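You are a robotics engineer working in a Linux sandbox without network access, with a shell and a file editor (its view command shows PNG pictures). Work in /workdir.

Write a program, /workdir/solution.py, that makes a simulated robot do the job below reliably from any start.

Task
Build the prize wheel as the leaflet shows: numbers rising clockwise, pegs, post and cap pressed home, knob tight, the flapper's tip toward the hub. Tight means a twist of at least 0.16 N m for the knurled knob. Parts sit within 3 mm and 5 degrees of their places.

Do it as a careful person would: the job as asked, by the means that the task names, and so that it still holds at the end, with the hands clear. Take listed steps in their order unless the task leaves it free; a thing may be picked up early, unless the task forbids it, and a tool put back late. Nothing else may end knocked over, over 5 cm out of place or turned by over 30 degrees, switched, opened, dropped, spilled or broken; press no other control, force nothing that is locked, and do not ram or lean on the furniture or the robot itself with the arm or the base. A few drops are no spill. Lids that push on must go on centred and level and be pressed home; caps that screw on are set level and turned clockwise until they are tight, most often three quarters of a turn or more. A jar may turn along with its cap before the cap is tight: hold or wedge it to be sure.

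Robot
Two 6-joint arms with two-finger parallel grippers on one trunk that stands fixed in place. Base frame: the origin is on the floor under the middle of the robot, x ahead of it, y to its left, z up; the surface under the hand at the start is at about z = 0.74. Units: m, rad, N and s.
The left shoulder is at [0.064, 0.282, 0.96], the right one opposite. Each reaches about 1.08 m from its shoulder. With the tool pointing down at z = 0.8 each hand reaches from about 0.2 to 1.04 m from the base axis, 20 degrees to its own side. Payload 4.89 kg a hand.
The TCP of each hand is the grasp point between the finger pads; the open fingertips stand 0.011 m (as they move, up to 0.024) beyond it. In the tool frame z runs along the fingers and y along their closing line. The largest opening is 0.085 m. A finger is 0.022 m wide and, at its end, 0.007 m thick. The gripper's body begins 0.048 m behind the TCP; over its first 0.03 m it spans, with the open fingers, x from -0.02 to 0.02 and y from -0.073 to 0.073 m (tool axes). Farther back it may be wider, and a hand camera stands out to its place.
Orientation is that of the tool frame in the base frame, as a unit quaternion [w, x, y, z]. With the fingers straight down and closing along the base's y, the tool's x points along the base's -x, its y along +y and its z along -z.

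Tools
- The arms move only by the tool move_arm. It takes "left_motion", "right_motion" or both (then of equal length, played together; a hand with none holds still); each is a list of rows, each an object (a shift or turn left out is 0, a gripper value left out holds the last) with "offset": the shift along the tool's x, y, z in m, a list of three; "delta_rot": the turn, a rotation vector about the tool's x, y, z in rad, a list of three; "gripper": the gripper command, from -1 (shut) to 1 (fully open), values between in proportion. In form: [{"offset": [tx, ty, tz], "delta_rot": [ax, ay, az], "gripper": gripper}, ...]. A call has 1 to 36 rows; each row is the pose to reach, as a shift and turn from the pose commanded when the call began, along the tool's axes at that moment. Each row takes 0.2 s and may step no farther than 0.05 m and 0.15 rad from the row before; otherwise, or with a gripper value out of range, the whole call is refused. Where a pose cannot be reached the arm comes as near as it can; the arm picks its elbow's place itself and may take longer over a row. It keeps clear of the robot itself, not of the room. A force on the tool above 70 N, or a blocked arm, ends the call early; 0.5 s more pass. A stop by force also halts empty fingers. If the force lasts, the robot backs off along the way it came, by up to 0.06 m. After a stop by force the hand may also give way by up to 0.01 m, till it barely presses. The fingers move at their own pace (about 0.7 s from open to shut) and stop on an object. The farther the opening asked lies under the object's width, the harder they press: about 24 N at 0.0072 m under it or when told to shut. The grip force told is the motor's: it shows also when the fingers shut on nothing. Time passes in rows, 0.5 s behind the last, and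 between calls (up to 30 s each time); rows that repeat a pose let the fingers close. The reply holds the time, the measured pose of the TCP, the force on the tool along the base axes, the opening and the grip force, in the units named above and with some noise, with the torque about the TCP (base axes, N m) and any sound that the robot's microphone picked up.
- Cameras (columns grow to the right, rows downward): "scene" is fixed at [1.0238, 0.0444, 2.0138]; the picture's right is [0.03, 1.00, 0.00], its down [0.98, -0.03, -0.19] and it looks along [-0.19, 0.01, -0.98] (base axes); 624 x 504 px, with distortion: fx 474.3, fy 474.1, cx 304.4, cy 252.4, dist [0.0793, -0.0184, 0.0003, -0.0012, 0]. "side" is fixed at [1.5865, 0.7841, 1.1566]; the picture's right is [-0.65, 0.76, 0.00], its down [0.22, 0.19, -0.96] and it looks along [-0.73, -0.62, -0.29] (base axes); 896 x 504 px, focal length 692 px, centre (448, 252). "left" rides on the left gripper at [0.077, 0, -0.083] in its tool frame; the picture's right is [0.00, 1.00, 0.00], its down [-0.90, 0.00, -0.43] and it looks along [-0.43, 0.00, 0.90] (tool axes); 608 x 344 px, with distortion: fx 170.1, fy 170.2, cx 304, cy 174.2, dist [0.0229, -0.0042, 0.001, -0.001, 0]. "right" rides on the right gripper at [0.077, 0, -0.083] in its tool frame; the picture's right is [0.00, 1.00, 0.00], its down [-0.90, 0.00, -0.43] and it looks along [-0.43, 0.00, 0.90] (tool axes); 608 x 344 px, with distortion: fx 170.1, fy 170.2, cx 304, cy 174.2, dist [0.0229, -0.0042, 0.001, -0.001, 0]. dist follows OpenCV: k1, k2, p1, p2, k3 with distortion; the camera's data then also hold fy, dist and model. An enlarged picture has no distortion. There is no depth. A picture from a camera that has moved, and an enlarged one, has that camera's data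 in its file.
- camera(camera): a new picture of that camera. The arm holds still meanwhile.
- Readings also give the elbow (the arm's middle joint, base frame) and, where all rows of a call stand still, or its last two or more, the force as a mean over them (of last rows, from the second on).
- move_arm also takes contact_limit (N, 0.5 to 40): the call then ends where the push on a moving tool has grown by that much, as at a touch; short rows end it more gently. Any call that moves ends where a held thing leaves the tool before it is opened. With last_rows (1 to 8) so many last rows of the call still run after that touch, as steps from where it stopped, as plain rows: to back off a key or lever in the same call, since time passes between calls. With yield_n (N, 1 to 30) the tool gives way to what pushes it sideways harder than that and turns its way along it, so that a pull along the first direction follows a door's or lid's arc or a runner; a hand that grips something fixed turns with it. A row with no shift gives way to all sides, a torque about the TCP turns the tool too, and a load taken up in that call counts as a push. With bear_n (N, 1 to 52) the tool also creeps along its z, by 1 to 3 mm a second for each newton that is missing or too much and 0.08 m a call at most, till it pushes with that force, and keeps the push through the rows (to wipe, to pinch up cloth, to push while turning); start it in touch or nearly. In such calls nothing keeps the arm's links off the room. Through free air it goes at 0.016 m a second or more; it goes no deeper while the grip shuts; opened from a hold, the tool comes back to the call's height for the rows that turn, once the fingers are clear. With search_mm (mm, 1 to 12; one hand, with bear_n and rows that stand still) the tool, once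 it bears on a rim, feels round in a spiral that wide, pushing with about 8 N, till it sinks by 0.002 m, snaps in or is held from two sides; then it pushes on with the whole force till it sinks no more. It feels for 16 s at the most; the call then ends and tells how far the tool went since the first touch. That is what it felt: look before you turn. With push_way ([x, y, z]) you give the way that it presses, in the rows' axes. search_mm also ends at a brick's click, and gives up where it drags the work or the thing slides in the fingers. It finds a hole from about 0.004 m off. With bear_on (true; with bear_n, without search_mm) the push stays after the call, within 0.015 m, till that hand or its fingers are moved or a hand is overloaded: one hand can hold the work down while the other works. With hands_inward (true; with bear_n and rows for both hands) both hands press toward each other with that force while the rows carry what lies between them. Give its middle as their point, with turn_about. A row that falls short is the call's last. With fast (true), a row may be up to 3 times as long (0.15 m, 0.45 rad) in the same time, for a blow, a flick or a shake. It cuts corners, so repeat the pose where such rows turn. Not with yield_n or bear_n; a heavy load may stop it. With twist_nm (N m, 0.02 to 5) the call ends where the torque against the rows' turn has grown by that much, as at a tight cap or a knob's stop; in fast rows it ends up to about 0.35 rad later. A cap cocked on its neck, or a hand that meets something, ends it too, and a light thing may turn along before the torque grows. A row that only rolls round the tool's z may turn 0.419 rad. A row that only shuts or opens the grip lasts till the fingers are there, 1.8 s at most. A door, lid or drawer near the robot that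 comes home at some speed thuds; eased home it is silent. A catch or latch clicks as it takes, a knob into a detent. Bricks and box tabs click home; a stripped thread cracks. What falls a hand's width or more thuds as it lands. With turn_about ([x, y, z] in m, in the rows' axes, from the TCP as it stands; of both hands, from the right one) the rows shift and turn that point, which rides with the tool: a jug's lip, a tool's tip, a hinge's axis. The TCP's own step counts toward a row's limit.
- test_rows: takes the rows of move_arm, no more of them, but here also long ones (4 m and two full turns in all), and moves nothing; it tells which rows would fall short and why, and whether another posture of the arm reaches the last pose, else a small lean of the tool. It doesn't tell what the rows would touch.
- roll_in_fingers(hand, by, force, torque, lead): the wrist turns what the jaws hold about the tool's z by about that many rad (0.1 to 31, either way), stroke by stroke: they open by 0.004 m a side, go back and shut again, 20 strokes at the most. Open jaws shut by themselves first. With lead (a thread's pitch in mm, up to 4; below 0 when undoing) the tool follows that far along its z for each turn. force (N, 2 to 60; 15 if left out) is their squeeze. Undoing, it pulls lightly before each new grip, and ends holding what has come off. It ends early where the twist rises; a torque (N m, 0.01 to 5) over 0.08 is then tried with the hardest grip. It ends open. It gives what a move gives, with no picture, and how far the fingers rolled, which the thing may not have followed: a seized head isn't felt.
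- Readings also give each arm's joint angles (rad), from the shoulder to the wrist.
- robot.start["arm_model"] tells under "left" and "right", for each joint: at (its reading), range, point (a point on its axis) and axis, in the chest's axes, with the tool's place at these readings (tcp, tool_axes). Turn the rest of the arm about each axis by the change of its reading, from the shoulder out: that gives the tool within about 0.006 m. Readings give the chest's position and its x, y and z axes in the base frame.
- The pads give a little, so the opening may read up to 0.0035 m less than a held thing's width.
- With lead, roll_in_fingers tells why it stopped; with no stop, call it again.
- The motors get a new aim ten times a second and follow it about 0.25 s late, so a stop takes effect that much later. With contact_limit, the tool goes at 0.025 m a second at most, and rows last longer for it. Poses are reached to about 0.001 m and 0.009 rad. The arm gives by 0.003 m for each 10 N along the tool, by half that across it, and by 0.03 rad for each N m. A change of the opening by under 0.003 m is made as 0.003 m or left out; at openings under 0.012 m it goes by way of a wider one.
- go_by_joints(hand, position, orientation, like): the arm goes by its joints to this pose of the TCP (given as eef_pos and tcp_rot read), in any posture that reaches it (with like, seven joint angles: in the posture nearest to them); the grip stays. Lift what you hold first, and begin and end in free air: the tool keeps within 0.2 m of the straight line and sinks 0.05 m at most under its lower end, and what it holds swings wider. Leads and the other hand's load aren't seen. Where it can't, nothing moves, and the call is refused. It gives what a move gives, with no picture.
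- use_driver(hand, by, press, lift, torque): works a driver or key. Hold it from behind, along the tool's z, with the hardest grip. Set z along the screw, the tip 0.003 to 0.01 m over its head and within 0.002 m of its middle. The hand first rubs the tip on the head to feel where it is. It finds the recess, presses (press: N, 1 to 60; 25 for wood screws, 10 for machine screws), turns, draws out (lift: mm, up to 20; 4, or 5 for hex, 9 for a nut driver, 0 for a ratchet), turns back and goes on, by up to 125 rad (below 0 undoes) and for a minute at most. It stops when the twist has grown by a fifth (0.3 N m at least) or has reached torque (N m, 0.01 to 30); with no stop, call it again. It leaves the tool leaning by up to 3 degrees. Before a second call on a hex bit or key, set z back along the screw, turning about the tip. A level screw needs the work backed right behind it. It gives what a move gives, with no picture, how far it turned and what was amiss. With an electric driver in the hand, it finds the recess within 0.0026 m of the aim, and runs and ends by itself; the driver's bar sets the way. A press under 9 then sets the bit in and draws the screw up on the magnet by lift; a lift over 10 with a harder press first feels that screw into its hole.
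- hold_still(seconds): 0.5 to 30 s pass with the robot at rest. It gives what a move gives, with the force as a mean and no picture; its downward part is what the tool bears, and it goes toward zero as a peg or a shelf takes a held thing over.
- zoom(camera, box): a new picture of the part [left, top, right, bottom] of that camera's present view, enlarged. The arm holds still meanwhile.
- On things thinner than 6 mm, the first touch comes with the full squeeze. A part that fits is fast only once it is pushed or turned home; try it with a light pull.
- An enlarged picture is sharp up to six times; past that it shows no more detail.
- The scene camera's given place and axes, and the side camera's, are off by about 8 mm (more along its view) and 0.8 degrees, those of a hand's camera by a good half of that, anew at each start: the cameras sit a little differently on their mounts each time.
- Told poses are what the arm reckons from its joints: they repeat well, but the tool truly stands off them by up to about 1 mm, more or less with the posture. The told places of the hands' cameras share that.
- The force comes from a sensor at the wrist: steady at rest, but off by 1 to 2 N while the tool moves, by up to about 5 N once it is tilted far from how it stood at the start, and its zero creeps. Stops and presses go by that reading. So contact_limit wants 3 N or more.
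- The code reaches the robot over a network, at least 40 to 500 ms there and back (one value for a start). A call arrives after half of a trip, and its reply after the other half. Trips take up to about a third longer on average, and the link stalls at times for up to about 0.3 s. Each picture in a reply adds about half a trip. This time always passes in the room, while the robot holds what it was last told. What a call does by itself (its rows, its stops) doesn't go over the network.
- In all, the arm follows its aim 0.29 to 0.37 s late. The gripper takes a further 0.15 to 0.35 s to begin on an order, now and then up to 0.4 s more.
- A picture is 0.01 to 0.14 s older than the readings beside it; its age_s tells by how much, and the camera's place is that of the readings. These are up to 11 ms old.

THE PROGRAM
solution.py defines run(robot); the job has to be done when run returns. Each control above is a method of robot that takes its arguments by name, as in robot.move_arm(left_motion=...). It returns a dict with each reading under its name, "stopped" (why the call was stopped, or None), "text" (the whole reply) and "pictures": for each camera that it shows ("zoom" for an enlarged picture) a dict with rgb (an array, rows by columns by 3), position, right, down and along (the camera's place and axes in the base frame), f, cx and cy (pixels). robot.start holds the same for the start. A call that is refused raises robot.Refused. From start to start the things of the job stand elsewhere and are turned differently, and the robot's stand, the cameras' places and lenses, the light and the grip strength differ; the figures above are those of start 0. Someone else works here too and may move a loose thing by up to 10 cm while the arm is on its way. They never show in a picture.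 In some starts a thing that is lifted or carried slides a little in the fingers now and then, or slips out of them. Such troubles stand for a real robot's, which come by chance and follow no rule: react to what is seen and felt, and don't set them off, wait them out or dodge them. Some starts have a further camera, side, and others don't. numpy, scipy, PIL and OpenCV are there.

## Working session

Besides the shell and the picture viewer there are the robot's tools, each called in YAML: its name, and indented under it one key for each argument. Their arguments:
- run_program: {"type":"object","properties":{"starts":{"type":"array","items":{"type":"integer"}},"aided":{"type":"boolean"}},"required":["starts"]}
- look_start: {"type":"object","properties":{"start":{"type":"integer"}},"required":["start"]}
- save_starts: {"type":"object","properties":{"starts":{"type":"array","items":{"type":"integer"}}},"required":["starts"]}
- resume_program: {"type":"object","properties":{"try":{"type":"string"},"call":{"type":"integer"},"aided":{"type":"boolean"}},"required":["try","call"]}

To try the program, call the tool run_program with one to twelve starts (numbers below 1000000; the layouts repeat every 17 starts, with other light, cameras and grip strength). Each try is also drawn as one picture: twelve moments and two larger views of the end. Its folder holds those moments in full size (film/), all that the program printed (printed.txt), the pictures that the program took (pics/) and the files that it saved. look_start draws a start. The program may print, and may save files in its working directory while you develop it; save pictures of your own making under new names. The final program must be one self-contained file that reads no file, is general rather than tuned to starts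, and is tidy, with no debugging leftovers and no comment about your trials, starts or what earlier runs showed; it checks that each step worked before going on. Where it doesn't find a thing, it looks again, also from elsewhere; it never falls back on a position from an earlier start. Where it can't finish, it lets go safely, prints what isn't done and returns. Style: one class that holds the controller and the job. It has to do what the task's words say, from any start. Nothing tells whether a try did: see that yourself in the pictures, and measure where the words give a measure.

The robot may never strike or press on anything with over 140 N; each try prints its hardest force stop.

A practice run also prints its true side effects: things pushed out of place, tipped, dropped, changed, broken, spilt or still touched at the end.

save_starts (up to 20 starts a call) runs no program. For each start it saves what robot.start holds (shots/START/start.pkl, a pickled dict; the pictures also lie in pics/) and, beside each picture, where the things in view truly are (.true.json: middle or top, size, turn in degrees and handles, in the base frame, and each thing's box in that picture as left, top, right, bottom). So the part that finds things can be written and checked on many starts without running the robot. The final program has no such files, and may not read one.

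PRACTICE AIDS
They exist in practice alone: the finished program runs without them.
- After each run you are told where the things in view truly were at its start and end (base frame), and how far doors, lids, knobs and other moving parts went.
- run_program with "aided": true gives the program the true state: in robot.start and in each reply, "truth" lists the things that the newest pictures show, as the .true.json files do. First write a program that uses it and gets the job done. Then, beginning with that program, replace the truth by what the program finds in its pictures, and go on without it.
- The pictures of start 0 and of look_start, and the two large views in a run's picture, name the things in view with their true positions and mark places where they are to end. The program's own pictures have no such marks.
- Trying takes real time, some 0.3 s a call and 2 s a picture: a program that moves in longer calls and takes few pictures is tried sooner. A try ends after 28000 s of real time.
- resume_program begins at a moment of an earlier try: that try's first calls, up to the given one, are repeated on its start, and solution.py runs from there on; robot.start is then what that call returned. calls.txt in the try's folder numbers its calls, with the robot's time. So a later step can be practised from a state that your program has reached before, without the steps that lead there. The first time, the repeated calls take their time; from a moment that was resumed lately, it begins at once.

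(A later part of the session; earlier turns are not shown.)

```bash
cd /workdir; ls; wc -l src/*.py; cat src/a_head.py src/b_kit.py
```

```text
build.py
corr0.pkl
mont.py
offl.py
old
pics
pr.sh
rel.pkl
runs
shots
solution.py
src
start0
survey
t_find.py
t_load.py
t_plan.py
t_truth.py
t_wheel.py
truth.pkl
view
  218 src/a_head.py
  160 src/b_kit.py
  134 src/c_link.py
  104 src/d_arm.py
  116 src/e_fit.py
  129 src/f_find.py
  120 src/g_plan.py
  221 src/h_eye.py
  266 src/i_job.py
   82 src/z_dev.py
 1550 total
"""Builds the prize wheel of the leaflet with two arms.

The scene camera charts the table, and the hand cameras measure each part and its seat by fitting
known outlines to their pictures. A planner chooses hand, grasp and way. Each part is looked at in
the hand, felt into its seat and checked there before the next step begins.
"""
from types import SimpleNamespace as Record

import cv2
import numpy as np
from scipy.spatial import ConvexHull
from scipy.spatial.transform import Rotation

MM = 0.001
DEG = np.pi / 180
UP = np.array([0.0, 0.0, 1.0])
TABLE = 0.74
HANDS = ("left", "right")


# ---------------------------------------------------------------- rigid poses (4 x 4)

def pose(place=(0, 0, 0), axes=np.eye(3)):
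    T = np.eye(4)
    T[:3, :3], T[:3, 3] = axes, place
    return T


def shift(x=0.0, y=0.0, z=0.0):
    return pose((x, y, z))


def turn(x=0.0, y=0.0, z=0.0):
    return pose(axes=cv2.Rodrigues(np.array([x, y, z], float))[0])


def inverse(T):
    return pose(-T[:3, :3].T @ T[:3, 3], T[:3, :3].T)


def carry(T, points):
    return points @ T[:3, :3].T + T[:3, 3]


def rotvec(T):
    return Rotation.from_matrix(T[..., :3, :3]).as_rotvec()


def nudged(T, twist):
    """T shifted by twist[:3] and turned about its own origin by twist[3:], in outer axes."""
    return pose(T[:3, 3] + twist[:3], turn(*twist[3:])[:3, :3] @ T[:3, :3])


def twist_between(A, B):
    return np.r_[B[:3, 3] - A[:3, 3], rotvec(B @ inverse(A))]


def heading(T):
    return float(np.arctan2(T[1, 0], T[0, 0]))


def wrap(angle, period=2 * np.pi):
    return (angle + period / 2) % period - period / 2


def norm(v):
    return np.linalg.norm(v, axis=-1)


def unit(v):
    return v / np.maximum(norm(v), 1e-12)[..., None]


def polar(radius, angle):
    return np.stack([radius * np.cos(angle), radius * np.sin(angle)], -1)


def spins(count):
    return np.array([turn(z=2 * np.pi * k / count) for k in range(count)])


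def grid(*axes):
    return np.stack(np.meshgrid(*axes, indexing="ij"), -1).reshape(-1, len(axes)).astype(float)


def span(reach, step):
    return np.arange(-round(reach / step), round(reach / step) + 1) * step


# ---------------------------------------------------------------- shapes (measures in mm)
# A shape holds edge samples (point, tangent, the normals of the two faces, whether the edge
# shows also where it is no outline), the cones whose outline depends on the view, and convex
# solids.

BEVELS = unit(np.delete(grid(*[(-1, 0, 1)] * 3), 13, 0))


def solid(corners):
    normals = np.unique(np.vstack([ConvexHull(corners).equations[:, :3], BEVELS]).round(6), axis=0)
    return Record(corners=corners, normals=normals, offsets=(corners @ normals.T).max(0))


def placed(solids, T):
    return [Record(corners=carry(T, s.corners), normals=s.normals @ T[:3, :3].T,
                   offsets=s.offsets + s.normals @ T[:3, :3].T @ T[:3, 3]) for s in solids]


def shape(edges=(), cones=(), solids=()):
    return Record(edges=np.vstack([np.zeros((0, 13)), *edges]), cones=list(cones), solids=list(solids))


def joined(*shapes):
    return shape([s.edges for s in shapes], [c for s in shapes for c in s.cones],
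                 [b for s in shapes for b in s.solids])


def moved(body, T):
    """An upright shape, shifted and turned about the vertical."""
    vectors = [body.edges[:, k:k + 3] @ T[:3, :3].T for k in (3, 6, 9)]
    cones = [np.r_[carry(T, np.r_[c[:2], 0])[:2], c[2:] + (0, T[2, 3], 0, T[2, 3])] for c in body.cones]
    return shape([np.c_[carry(T, body.edges[:, :3]), *vectors, body.edges[:, 12]]], cones, placed(body.solids, T))


def circle(radius, z, at, below=(0, 1), above=(0, 1), crisp=True):
    count = 12 * int(np.clip(2 + radius // 5.3, 2, 14))
    out = np.c_[polar(1, np.arange(count) * 2 * np.pi / count), np.zeros(count)]
    faces = [out * n[0] + UP * n[1] for n in (below, above)]
    return np.c_[(out * radius + [*at, z]) * MM, np.cross(UP, out), *faces, np.full(count, crisp)]


def ring(radius, z, at=(0, 0)):
    """A hole's mouth or a painted line."""
    return shape([circle(radius, z, at)])


def lathe(profile, at=(0, 0), crisp=()):
    """A convex body of revolution; the profile lists (radius, z) from the bottom up."""
    profile = np.array(profile, float)
    steps = np.diff(profile, axis=0)
    normals = [(0, -1), *unit(np.c_[steps[:, 1], -steps[:, 0]]), (0, 1)]
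    edges = [circle(r, z, at, normals[k], normals[k + 1], k in crisp) for k, (r, z) in enumerate(profile)]
    cones = [np.r_[at, profile[k], profile[k + 1]] * MM for k in range(len(steps)) if steps[k, 1] > 0.9]
    rim = polar(1, np.arange(24) * np.pi / 12)
    widest = np.flatnonzero(profile[:, 0] == profile[:, 0].max())[-1]
    rings = (profile[widest, 0], profile[0, 1]), profile[widest], profile[-1]
    if profile[0, 0] < profile[widest, 0] - 0.1:
        rings = profile[0], *rings[1:]
    return shape(edges, cones, [solid(np.vstack([np.c_[rim * r + at, np.full(24, z)] for r, z in rings]) * MM)])


def prism(outline, low, high, spacing=2.0, crisp=True):
    """A convex, anticlockwise outline drawn up from low to high."""
    outline = np.array(outline, float)
    edges = []
    for a, b in zip(outline, np.roll(outline, -1, 0)):
        count = int(norm(b - a) / spacing + 0.77) or 1
        points = a + np.outer((np.arange(count) + 0.5) / count, b - a)
        along = np.r_[unit(b - a), 0]
        for z, face, shows in ((low, -UP, False), (high, UP, crisp)):
            rest = np.r_[along, np.cross(along, UP), face, shows]
            edges.append(np.c_[points * MM, np.full(count, z * MM), np.tile(rest, (count, 1))])
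    for before, a, b in zip(np.roll(outline, 1, 0), outline, np.roll(outline, -1, 0)):
        faces = [np.cross(np.r_[unit(d), 0], UP) for d in (a - before, b - a)]
        if faces[0] @ faces[1] < 0.9:
            edges += [np.r_[np.r_[a, z] * MM, UP, *faces, 0] for z in np.linspace(low, high, 6)[1:-1]]
    corners = [np.r_[p, z] for p in outline for z in (low, high)]
    return shape(edges, solids=[solid(np.array(corners) * MM)])


def block(x, y, z, spacing=2.0, crisp=True):
    return prism([(x[0], y[0]), (x[1], y[0]), (x[1], y[1]), (x[0], y[1])], *z, spacing, crisp)


def hidden(solids, points, eye, margin=0.3 * MM):
    """Which points have one of the solids between them and the eye."""
    out = np.zeros(len(points), bool)
    rays = eye - points
    for s in solids:
        beyond = s.normals @ eye > s.offsets - margin
        room = s.offsets - margin - points @ s.normals.T
        near = np.flatnonzero(~(room[:, beyond] < 0).any(1))
        rate = rays[near] @ s.normals.T
        t = room[near] / np.where(np.abs(rate) < 1e-12, 1e-12, rate)
        out[near] |= np.where(rate < 0, t, 0).max(1) < np.where(rate >= 0, t, 1).min(1)
    return out


def gaps(solids, centres, radii, most):
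    """The free room between each sphere and the solids, up to most."""
    out = np.full(len(centres), most)
    low, high = ((centres + sign * (radii + most)[:, None]).T.copy() for sign in (-1, 1))
    for s in solids:
        near = np.flatnonzero(low[2] < s.corners[:, 2].max())
        for k in (0, 1):
            near = near[(low[k, near] < s.corners[:, k].max()) & (high[k, near] > s.corners[:, k].min())]
        out[near] = np.minimum(out[near], (centres[near] @ s.normals.T - s.offsets).max(1) - radii[near])
    return out


def outline_of(body, eye):
    """Points and tangents of the edges that a shape shows to an eye in its frame."""
    e = body.edges
    first, second = (((eye - e[:, :3]) * e[:, k:k + 3]).sum(1) > 0 for k in (6, 9))
    rows = [e[(first != second) | (first & (e[:, 12] > 0)), :6]]
    for x, y, r0, z0, r1, z1 in body.cones:
        away = eye[:2] - (x, y)
        cosine = (r0 + (r1 - r0) / (z1 - z0) * (eye[2] - z0)) / max(norm(away), 1e-9)
        if abs(cosine) < 1:
            count = int((z1 - z0) / (1.3 * MM)) + 1
            for angle in np.arctan2(away[1], away[0]) + np.array([-1, 1]) * np.arccos(cosine):
                a, b = (np.r_[polar(r, angle) + (x, y), z] for r, z in ((r0, z0), (r1, z1)))
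                points = a + np.outer((np.arange(count) + 0.5) / count, b - a)
                rows.append(np.c_[points, np.tile(unit(b - a), (count, 1))])
    rows = np.vstack(rows)
    rows = rows[~hidden(body.solids, rows[:, :3], eye)]
    return rows[:, :3], rows[:, 3:]


# ---------------------------------------------------------------- the robot

MIRROR = dict(left=np.array([1, -1, 1]), right=np.ones(3))  # the left arm is the right one's mirror image
SHOULDER = np.array([0.06, -0.42, 0.96])
UPPER_ARM, FOREARM, WRIST_ASIDE, WRIST_LINK, HAND_LENGTH = 0.425, 0.392, 0.134, 0.1, 0.242
JOINT_LIMITS = np.array([(-1.6, 1.6), (-0.7, 1.85), (0.22, 2.6), (-1.25, 1.25), (0.4, 2.74), (-3.0, 3.0)]).T
DOWN = pose(axes=np.diag([-1.0, 1.0, -1.0]))
PARKED = {hand: shift(*MIRROR[hand] * (0.42, -0.45, 1.12)) @ DOWN for hand in HANDS}
# Spheres along upper arm, elbow, forearm and wrist: shares of the two long limbs, the offset to the
# inner side, the share of the wrist's link, and the radius with a margin.
ARM_SPHERES = np.array([*[(k, 0, 0.138, 0, 0.058) for k in np.linspace(0.3, 0.9, 8)],
                        *[(1, 0, k, 0, 0.066) for k in (0.03, 0.09, 0.145)],
                        *[(1, k, 0.007, 0, 0.048) for k in np.linspace(0.1, 0.9, 9)],
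                        *[(1, 1, k, 0, 0.051) for k in (-0.01, 0.04, 0.09, 0.134)],
                        *[(1, 1, 0.134, k, 0.051) for k in (0.5, 1.1)]])
HOVER, CLOSE, WAY_ROOM, TURN_COST, STAGE_COST = 50 * MM, 14 * MM, 20 * MM, 1.0, 2.5
ROW_SHIFT, ROW_TURN, GIVE = 40 * MM, 0.12, 0.3 * MM
OPEN, PAD_HALF = 85.2 * MM, 11 * MM
GROUND = placed(block((-2000, 2000), (-2000, 2000), (-99, 0), 999).solids, shift(z=TABLE))
HAND = block((-22, 22), (-75, 75), (-85, 25)).solids + block((-60, 100), (-50, 50), (-300, -80)).solids


def fingertip(width):
    """How far the fingers reach beyond the TCP at this opening."""
    return (np.sqrt(57.15 ** 2 - (width / MM / 2 - 6.3) ** 2) - 33.3) * MM


def hand_spheres(width):
    """Spheres (x, y, z, radius) that fill the hand; all but the fingers' hold a margin."""
    y, tip = width / MM / 2, fingertip(width) / MM
    side = [(x, y + 3.3, tip - 3.3 - back, 3.3) for x in (-7.7, -2.6, 2.6, 7.7) for back in (0, 5, 10, 16, 23, 30)]
    side += [(x, y + 8.3, tip - back, 5) for x in (-2.5, 2.5) for back in (11, 18, 26, 34)]
    side += [(x, y + out, tip - back, 12) for x in (-6, 6) for out, back in ((9, 47), (23, 54))]
    side += [(0, y / 2 + 16, tip - 65, 24), (0, y / 2 + 30, tip - 72, 24), (0, 50, -80, 28), (0, 14, -70, 25),
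             (-38, 14, -102, 27), (83, 14, -101, 26)]
    middle = [(55, 0, -112, 24), (0, 0, -112, 48), *[(0, 0, -back, 50) for back in (150, 190, 230, 262)]]
    return np.vstack([side, np.array(side) * (1, -1, 1, 1), middle]) * MM


def fingers(width):
    """Solids around the fingers, which hide things from the hand's camera."""
    y, tip = width / MM / 2, fingertip(width) / MM
    parts = ((12, [(y - 0.8, tip + 1), (y + 8, tip + 1), (y + 15, tip - 6), (y + 15, tip - 40), (y - 0.8, tip - 40)]),
             (21, [(y - 3, tip - 36), (y + 30, tip - 40), (76, -70), (0, -70), (0, -47)]))
    return [solid(np.array([(x, side * y, z) for x in (-half, half) for y, z in outline]) * MM)
            for side in (-1, 1) for half, outline in parts]


# ---------------------------------------------------------------- the kit (measures in mm)

SOCKET, PEG_CIRCLE, SEGMENT_CIRCLE, POST_IN_RACK = 142, 109.4, 73, 112
HOLES = polar(PEG_CIRCLE, np.arange(6) * 60 * DEG)

BASE = joined(lathe([(94, 0), (95, 1), (95, 10), (94.4, 11.4), (93, 12)]),
              block((80, 130), (-17.4, 17.4), (0, 12.3), crisp=False),
              lathe([(18, 0), (18, 21), (17, 22)], (SOCKET, 0)),
              shape(solids=lathe([(92, 12), (30, 22)]).solids),
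              lathe([(5, 22), (5, 72)]), lathe([(4.2, 72), (4.2, 82.5), (3, 84)]))
BEARING = joined(lathe([(23.4, 0), (24, 0.6), (24, 9.2), (23.2, 10)]), ring(6.7, 10))
WHEEL = joined(lathe([(118, 0), (118, 12)], crisp=(1,)), lathe([(19, 12), (19, 23.2), (18.2, 24)]),
               ring(5.8, 24))
MOUTHS = joined(*[ring(3.1, 12, at) for at in HOLES])
RIBS = shape([moved(block((42, 98), (-1.4, 1.4), (12, 14.5), 3.0, False), spin).edges for spin in spins(6)])
SEGMENT = prism(np.vstack([polar(98.5, np.linspace(-28.8, 28.8, 13) * DEG), [(45.8, 24), (45.8, -24)]])
                - (SEGMENT_CIRCLE, 0), 0, 11.4)
PEG = joined(lathe([(1.8, 0), (3, 1.5), (3, 10)]), lathe([(5, 10), (5, 34.3), (3.7, 36)]))
COVER = joined(lathe([(55, 0), (55, 4.2), (54.4, 4.8)]), ring(47, 4.8), ring(50, 4.8),
               lathe([(19.8, 4.8), (19.8, 15.2), (19, 16)]), ring(5.8, 16))
KNOB = lathe([(15.3, 0), (16.3, 1), (16.3, 11.5), (14.4, 14.7), (7.2, 17)])
POST = joined(lathe([(2.8, -12), (4, -10.5), (4, 0)]), lathe([(8, 0), (8, 35)], crisp=(1,)),
              lathe([(3.5, 35), (3.5, 51), (2.2, 53)]))
FLAPPER = joined(lathe([(10.6, 0), (10.6, 9.4), (10, 10)]), ring(3.9, 10),
                 prism([(5, -8.3), (40, -1), (40, 1), (5, 8.3)], 0, 10, 1.3, False))
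CAP = lathe([(9, 0), (9, 12.5), (4, 17.5)])
RACK = block((-133, 133), (-15, 15), (0, 15))
LEAN = turn(y=60 * DEG)
LEAFLET = joined(block((-297, 0), (-210, 210), (-2, 0), 5.0), shape(solids=placed([solid(np.array(
    [(x, y, z) for x, z in ((-3, 0), (-151, 255), (-240, 0)) for y in (-205, 205)]) * MM)], inverse(LEAN))))

# Brightness, red over green and green over blue, as log ratios to the bare table: middle and spread.
COLOURS = dict(
    red=((-0.95, 1.35, 0.1), (0.7, 0.65, 0.45)), yellow=((-0.42, 0.14, 1.65), (0.35, 0.15, 0.65)),
    green=((-0.86, -1.45, 0.4), (0.45, 0.65, 0.3)), white=((0.33, -0.05, -0.1), (0.2, 0.07, 0.08)),
    blue=((-0.7, -1.15, -0.77), (0.45, 0.55, 0.35)), orange=((-0.6, 0.6, 1.25), (0.45, 0.2, 0.7)),
    wood=((-0.3, 0.165, 0.45), (0.6, 0.1, 0.3)), brass=((-0.7, 0.16, 1.05), (1.2, 0.2, 0.72)),
    steel=((-0.35, -0.1, -0.17), (1.1, 0.08, 0.11)), black=((-1.35, -0.07, -0.15), (0.8, 0.28, 0.38)),
    enamel=((-1.05, -0.58, 0.0), (0.75, 0.48, 0.22)), teak=((-0.7, 0.22, 0.13), (0.9, 0.14, 0.22)))


def grasps(width, low, angles=(0,), tilts=(0, 12, 24, 35, 45), at=(0, 0)):
    """Tool poses over a resting part. The closing line is level, at one of the angles to the part's
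    y; the tool leans about it by a tilt, either way, and the pads end low above the part's foot."""
    tip, out = fingertip(width * MM), []
    for angle, tilt in grid(angles, np.union1d(tilts, np.negative(tilts))) * DEG:
        tool = turn(z=angle) @ DOWN @ turn(y=tilt)
        touch = carry(tool, np.array([-8 * MM * np.clip(tilt / (15 * DEG), -1, 1), 0, tip - 3 * MM]))
        lowest = carry(tool, np.array([(side * PAD_HALF, 0, tip) for side in (-1, 1)]))[:, 2].min()
        out.append(Record(tool=shift(*(np.array(at) * MM - touch[:2]), low * MM - lowest) @ tool,
                          width=width * MM, tilt=tilt))
    return out


def kind(body, colour, turns=1, holds=(), rest=np.eye(4)):
    """A sort of thing. It rests on the table in the pose rest, and turns headings tell it apart."""
    corners = np.vstack([s.corners for s in body.solids])
    holds = [Record(**{**vars(hold), "tool": inverse(rest) @ hold.tool}) for hold in holds]
    return Record(body=body, colour=colour, turns=turns, holds=holds, rest=rest, corners=corners,
                  radius=norm(carry(rest, corners)[:, :2]).max())


PEG_HOLDS = grasps(10, 0.8, (0, 180), (0, 15, 25, 35, 45), (9, 0)) + grasps(10, 0.8, (0, 180), (0, 20), (-2, 0)) \
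    + [hold for y in (-7, 0, 7) for hold in grasps(36, 1, (90, 270), (0,), (-2, y))] \
    + grasps(36, 0.8, (90, 270), (20, 40), (-2, 0))
SEGMENTS = [f"segment {k + 1}" for k in range(6)]
PEGS = [f"peg {k + 1}" for k in range(6)]
KINDS = dict(
    base=kind(BASE, "enamel", 24),
    wheel=kind(WHEEL, "wood", 1, grasps(38, 14)),
    rack=kind(RACK, "teak", 72),
    leaflet=kind(LEAFLET, None, 120, rest=LEAN),
    cover=kind(COVER, "black", 1, grasps(39.6, 6.8)),
    **{name: kind(SEGMENT, colour, 36, grasps(52.7, 5.5, (90, 270), at=(-0.9, 0)))
       for name, colour in zip(SEGMENTS, ("red", "yellow", "green", "white", "blue", "orange"))},
    post=kind(POST, "steel", 1, grasps(16, 12, tilts=(0, 12, 24))),
    bearing=kind(BEARING, "steel", 1, grasps(48, 1.8)),
    knob=kind(KNOB, "brass", 1, grasps(32.6, 2)),
    flapper=kind(FLAPPER, "red", 24, grasps(21.2, 1.8, (0, 180))),
    cap=kind(CAP, "black", 1, grasps(18, 2.5)),
    **dict.fromkeys(PEGS, kind(PEG, "brass", 24, PEG_HOLDS, shift(z=5 * MM) @ turn(y=90 * DEG) @ shift(z=-20 * MM))))

# Where each part belongs: on which thing, and the poses in its frame that would do.
ROUND = spins(24)
SEATS = dict(
    bearing=("base", shift(z=22 * MM) @ ROUND),
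    wheel=("base", shift(z=32 * MM) @ ROUND),
    cover=("base", shift(z=56 * MM) @ ROUND),
    knob=("base", shift(z=72 * MM) @ ROUND),
    post=("base", shift(SOCKET * MM, 0, 22 * MM) @ ROUND),
    flapper=("base", np.array([shift(SOCKET * MM, 0, 57 * MM) @ turn(z=np.pi)])),
    cap=("base", shift(SOCKET * MM, 0, 67 * MM) @ ROUND),
    **dict.fromkeys(SEGMENTS, ("wheel", turn(z=30 * DEG) @ spins(6) @ shift(SEGMENT_CIRCLE * MM, 0, 12 * MM))),
    **dict.fromkeys(PEGS, ("wheel", np.vstack([shift(*at * MM, 2 * MM) @ ROUND for at in HOLES]))))
# How far above its seat each part first meets a rim, how near it comes under a light touch, and
# whether it has to be pressed home.
FITTINGS = {name: Record(entry=entry * MM, within=within * MM, press=press) for names, entry, within, press in (
    (["bearing"], 62, 4, False), (["wheel"], 52, 4, False), (SEGMENTS, 4, 2.5, False), (PEGS, 10, 5.5, True),
    (["cover"], 28, 4, False), (["knob"], 12, 14, False), (["post"], 12, 9.5, True), (["flapper"], 18, 4, False),
    (["cap"], 8, 6.5, True)) for name in names}
STEPS = [["bearing"], ["wheel"], *[[name] for name in SEGMENTS], PEGS, ["cover"], ["knob"], ["post"], ["flapper"], ["cap"]]
SKIRT = lathe([(118, -32), (118, 0)]).solids + lathe([(103, 12), (103, 16)]).solids
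BUILT = lathe([(121, 0), (121, 46)]).solids + lathe([(116, 46), (116, 72)]).solids

# ---------------------------------------------------------------- pictures

COLOUR_PLANES = np.array([[0.25, 0.25, 0.25], [0.9, -0.9, 0], [0.5, 0.5, -1.0]], np.float32)
TONE_PLANES = np.array([[1 / 3, 1 / 3, 1 / 3], [1, -1, 0], [0, 1, -1]], np.float32)
DARK, GAMMA, EDGE_FLOOR, PIXEL_SHIFT = 14, 1.5, 0.012, -0.5
CELL, CHART_CORNER, CHART_SIZE, CHART_LEVEL = 2 * MM, np.array([0.1, -0.85]), (600, 850), TABLE + 9 * MM
```

```bash
cd /workdir; cat src/c_link.py src/d_arm.py
```

```text
class Trouble(Exception):
    """A step did not work out."""


class WheelBuilder:
    """The controller and the job."""

    def __init__(self, robot):
        self.robot = robot
        self.reading = dict(robot.start)
        self.lens = {camera: self.view_of(robot.start["pictures"][camera]) for camera in ("scene", *HANDS)}
        self.mount = {hand: inverse(self.tool(hand)) @ self.lens[hand].told for hand in HANDS}
        self.trim = dict.fromkeys(self.lens, np.eye(4))  # from each camera's told pose to its true one
        self.unloaded = dict.fromkeys(HANDS, np.zeros(3))  # the force that each hand reads in free air
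        self.things = {}
        self.held = None
        self.home = set()  # the parts that are pressed or screwed home
        self.heard = ""
        self.table = None

    def set_thing(self, name, T, seat=None):
        """Records where a thing is. A seat is its pose on the thing that carries it."""
        skirt = SKIRT if name == "wheel" and seat is not None else []
        self.things[name] = Record(T=T, seat=seat, solids=placed(KINDS[name].body.solids + skirt, T))
        for other, thing in self.things.items():
            if thing.seat is not None and SEATS[other][0] == name:
                self.set_thing(other, T @ thing.seat, thing.seat)

    def move_thing(self, name, T):
        seat = self.things[name].seat
        self.set_thing(name, T, seat if seat is None else inverse(self.things[SEATS[name][0]].T) @ T)

    def fitted(self, name):
        return name in self.things and self.things[name].seat is not None

    # ------------------------------------------------------------ moving

    def call(self, control, **arguments):
        try:
            reply = getattr(self.robot, control)(**arguments)
        except self.robot.Refused as refusal:
            raise Trouble(f"{control} was refused: {refusal}")
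        self.reading.update(reply)
        self.heard += str(reply.get("heard", ""))
        if self.held:
            name, hand = self.held.name, self.held.hand
            self.set_thing(name, self.tool(hand) @ self.held.grip)
            if "left the tool" in str(reply.get("stopped")) or self.width(hand) < self.held.width - 5 * MM:
                self.note("DROP", name, self.things[name].T)
                self.held = None
                del self.things[name]
                raise Trouble(f"the {name} slipped out of the fingers")
        return reply

    def tool(self, hand):
        return pose(self.reading[hand + "_eef_pos"], Rotation.from_quat(np.roll(self.reading[hand + "_tcp_rot"], -1)).as_matrix())

    def width(self, hand):
        return self.reading[hand + "_width"]

    def force(self, hand):
        return self.reading[hand + "_force"] - self.unloaded[hand]

    def rows(self, hand, tools, width=None):
        local = inverse(self.tool(hand)) @ np.array(tools)
        grip = {} if width is None else dict(gripper=float(np.clip(2 * width / OPEN - 1, -1, 1)))
        return [dict(offset=T[:3, 3].tolist(), delta_rot=w.tolist(), **grip) for T, w in zip(local, rotvec(local))]

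    def follow(self, hand, way, width=None, pace=1.0, **options):
        """Moves the tool along a list of close poses. Returns why it was stopped, or None."""
        way = np.array(way)
        steps = np.maximum(norm(np.diff(way[:, :3, 3], axis=0)) / ROW_SHIFT,
                           norm(rotvec(way[1:] @ np.linalg.inv(way[:-1]))) / ROW_TURN) / pace
        done = np.r_[0, np.cumsum(steps + 1e-9)]
        marks = np.interp(np.linspace(0, done[-1], int(done[-1]) + 2)[1:], done, np.arange(len(way)))
        tools = [nudged(way[k], twist_between(way[k], way[k + 1]) * (mark - k))
                 for mark, k in zip(marks, np.minimum(np.int32(marks), len(way) - 2))]
        while tools:
            near = norm(rotvec(inverse(self.tool(hand)) @ np.array(tools[:35]))) < 2.0
            count = np.r_[near, False].argmin()
            batch, tools = tools[:count], tools[count:]
            rows = self.rows(hand, batch + batch[-1:], width)
            stopped = self.call("move_arm", **{hand + "_motion": rows}, **options)["stopped"]
            if stopped:
                return stopped
            if norm(self.tool(hand)[:3, 3] - batch[-1][:3, 3]) > 8 * MM and not options:
                return "it fell short"
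        return None

    def slide(self, hand, goal, width=None, **options):
        """Moves the tool in a straight line. Returns why it was stopped, or None."""
        return self.follow(hand, self.line(self.tool(hand), goal), width, **options)

    def go(self, hand, way, width=None, pace=1.0):
        """Moves the tool through free air, along a way or straight to a pose."""
        stopped = self.follow(hand, way if way.ndim == 3 else self.line(self.tool(hand), way), width, pace)
        if stopped:
            raise Trouble(f"the {hand} hand was stopped: {stopped}")
        self.unloaded[hand] = np.array(self.reading[hand + "_force"])

    def grip(self, hand, width):
        self.call("move_arm", **{hand + "_motion": self.rows(hand, [self.tool(hand)], width)})

    def relax(self, hand):
        """Takes back the push of the arm, which gives like a spring."""
        for _ in range(3):
            force = self.force(hand)
            if norm(force) < 3:
                break
            self.slide(hand, shift(*force * GIVE) @ self.tool(hand))

    def travel(self, hand, goal, width=None):
        """Parks the other hand and brings this one to a pose, over or around all things."""
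        other = HANDS[hand == "left"]
        if norm(twist_between(self.tool(other), PARKED[other])) > 0.03:
            self.go(other, self.route(other, PARKED[other], self.width(other)))
        if norm(twist_between(self.tool(hand), goal)) > 0.002:
            self.go(hand, self.route(hand, goal, max(self.width(hand), width or 0)), width)

    def park(self):
        self.travel("left", PARKED["left"])

    def rise(self):
        """Lifts both hands from where they start and parks them, clear of the view and of all things."""
        motions = {}
        for hand in HANDS:
            start, end = self.tool(hand), PARKED[hand]
            top = pose((*start[:2, 3], end[2, 3]), start[:3, :3])
            tools = [nudged(a, twist_between(a, b) * k / count) for a, b, count in ((start, top, 4), (top, end, 12))
                     for k in range(1, count + 1)]
            motions[hand + "_motion"] = self.rows(hand, tools + [end])
        self.call("move_arm", **motions)

    # ------------------------------------------------------------ the arms and the room around them

    @staticmethod
    def joints_for(hand, tools):
        """Pan, lift, elbow, pitch, bend and roll that give the tool these poses, elbow up."""
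        x, z, place = (tools[..., :3, k] * MIRROR[hand] for k in (0, 2, 3))
        wrist = place - HAND_LENGTH * z - SHOULDER
        pan = np.arctan2(wrist[..., 1], wrist[..., 0]) - np.arcsin(WRIST_ASIDE / np.maximum(norm(wrist[..., :2]), WRIST_ASIDE))
        out = np.stack([np.cos(pan), np.sin(pan), 0 * pan], -1)
        bend = np.arccos(np.clip((z * np.cross(UP, out)).sum(-1), -1, 1))
        pitch = np.arctan2(-(z * out).sum(-1), -z[..., 2])
        back = np.sin(pitch)[..., None] * UP - np.cos(pitch)[..., None] * out
        far, high = ((wrist + WRIST_LINK * back) * out).sum(-1), wrist[..., 2] + WRIST_LINK * back[..., 2]
        elbow = np.arccos(np.clip((far ** 2 + high ** 2 - UPPER_ARM ** 2 - FOREARM ** 2) / (2 * UPPER_ARM * FOREARM), -1, 1))
        lift = np.arctan2(far, high) - np.arctan2(FOREARM * np.sin(elbow), UPPER_ARM + FOREARM * np.cos(elbow))
        roll = np.arctan2((z * np.cross(back, x)).sum(-1), (back * x).sum(-1))
        return np.stack([pan, lift, elbow, pitch, bend, roll], -1)

    @staticmethod
    def arm_at(hand, joints):
        """The tool's poses at rows of joints, and the centres of the spheres that fill the arm."""
        (s1, s2, _, s4, s5, s6), (c1, c2, _, c4, c5, c6) = np.sin(joints).T[..., None], np.cos(joints).T[..., None]
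        slope = joints[:, 1:3].sum(1)[:, None]
        out, aside = np.c_[c1, s1, 0 * c1], np.c_[-s1, c1, 0 * c1]
        upper, fore = UPPER_ARM * (s2 * out + c2 * UP), FOREARM * (np.sin(slope) * out + np.cos(slope) * UP)
        link = c4 * out - s4 * UP
        z = c5 * aside - s5 * (s4 * out + c4 * UP)
        x = -c6 * link - s6 * np.cross(z, link)
        limbs = np.stack([upper, fore, aside, WRIST_LINK * link], 1)
        place = SHOULDER + upper + fore + WRIST_ASIDE * aside + WRIST_LINK * link + HAND_LENGTH * z
        x, z, place = (v * MIRROR[hand] for v in (x, z, place))
        tools = np.tile(np.eye(4), (len(joints), 1, 1))
        tools[:, :3] = np.stack([x, np.cross(z, x), z, place], -1)
        return tools, (SHOULDER + ARM_SPHERES[:, :4] @ limbs) * MIRROR[hand]

    def in_range(self, joints):
        return ((joints > JOINT_LIMITS[0]) & (joints < JOINT_LIMITS[1])).all(-1)

    def solids(self, without=()):
        return [s for name, thing in self.things.items() if name not in without for s in thing.solids]

    def room(self, hand, tools, spheres, solids, most=12 * MM):
        """The free room around each sphere of the hand and the arm, at each pose of the tool."""
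        centres = np.concatenate([spheres[:, :3] @ tools[:, :3, :3].transpose(0, 2, 1) + tools[:, None, :3, 3],
                                  self.arm_at(hand, self.joints_for(hand, tools))[1]], 1)
        radii = np.r_[spheres[:, 3], ARM_SPHERES[:, 4]]
        other = placed(HAND, PARKED[HANDS[hand == "left"]])
        room = gaps(solids + other, centres.reshape(-1, 3), np.tile(radii, len(tools)), most).reshape(centres.shape[:2])
        return np.where(centres[..., 2] - radii < TABLE, -1.0, room)

    def effort(self, hand, tools, width, solids):
        """How awkward it is to bring the tool straight down to each pose; infinite where it can't be done."""
        joints, above = self.joints_for(hand, tools), self.joints_for(hand, shift(z=HOVER) @ tools)
        able = self.in_range(joints) & self.in_range(above) & (np.abs(joints - above)[:, 5] < 1)
        cost = np.full(len(tools), np.inf)
        if able.any():
            spheres = hand_spheres(width)
            room = self.room(hand, tools[able], spheres, solids)
            wanted = np.where(np.r_[spheres[:, 3], ARM_SPHERES[:, 4]] < 6 * MM, 5 * MM, 12 * MM)
            _, _, elbow, _, bend, roll = joints[able].T
            cost[able] = 0.12 * (np.maximum(1 - room / wanted, 0) ** 3).sum(1) + 0.02 * roll ** 2 \
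                + 2 * np.maximum(0.55 - np.minimum(elbow, above[able, 2]), 0) + 0.3 * (bend - np.pi / 2) ** 2 \
                + np.where(room.min(1) < 0.8 * MM, np.inf, 0)
        return cost

    @staticmethod
    def line(start, goal):
        twist = twist_between(start, goal)
        count = int(max(norm(twist[:3]) / (5 * MM), norm(twist[3:]) / 0.03)) + 1
        return np.array([nudged(start, twist * k / count) for k in range(count + 1)])

    def column(self, hand, tool, height):
        """The joints that raise the tool to a height: straight up, but inward where the arm is too short."""
        joints = self.joints_for(hand, self.line(tool, shift(z=max(height - tool[2, 3], 0)) @ tool))
        joints[:, 1:3] += np.maximum(min(0.3, joints[0, 2]) - joints[:, 2:3], 0) * (-0.48, 1)
        return joints

    def load_spheres(self):
        """Spheres, in the tool's frame, around the part that is held."""
        edges = KINDS[self.held.name].body.edges[:, :3]
        points = carry(self.held.grip, edges[::len(edges) // 100 + 1])
        return np.c_[points, np.full(len(points), 1 * MM)]

    def route(self, hand, goal, width):
        """The lowest free way to the goal: up, over by the joints, and down."""
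        start, spheres, solids = self.tool(hand), hand_spheres(width), self.solids()
        if self.held and self.held.hand == hand:
            spheres, solids = np.vstack([spheres, self.load_spheres()]), self.solids([self.held.name])
        ways = []
        for height in TABLE + np.array([0.0, 0.1, 0.13, 0.16, 0.2, 0.25, 0.31, 0.38, 0.45]):
            up, down = self.column(hand, start, height), self.column(hand, goal, height)[::-1]
            count = int(np.abs(down[0] - up[-1]) @ (1, 0.7, 0.5, 0.4, 0.3, 0.15) / 0.012) + 2
            way = self.arm_at(hand, np.vstack([up, np.linspace(up[-1], down[0], count), down]))[0]
            room = self.room(hand, way, spheres, solids + GROUND, WAY_ROOM).min(1)
            gone = np.r_[0, np.cumsum(norm(np.diff(way[:, :3, 3], axis=0)))]
            wanted = np.minimum(np.minimum(room[0] + 0.1 * gone, room[-1] + 0.1 * (gone[-1] - gone)), WAY_ROOM)
            ways.append(((room - wanted).min(), room.min() - min(room[0], room[-1], 3 * MM), way))
            if ways[-1][0] > -2 * MM:
                return way
        _, spare, way = max(ways, key=lambda entry: entry[1] + 0.1 * entry[0])
        if spare < -2 * MM:
            raise Trouble(f"the {hand} hand has no free way")
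        return way
```

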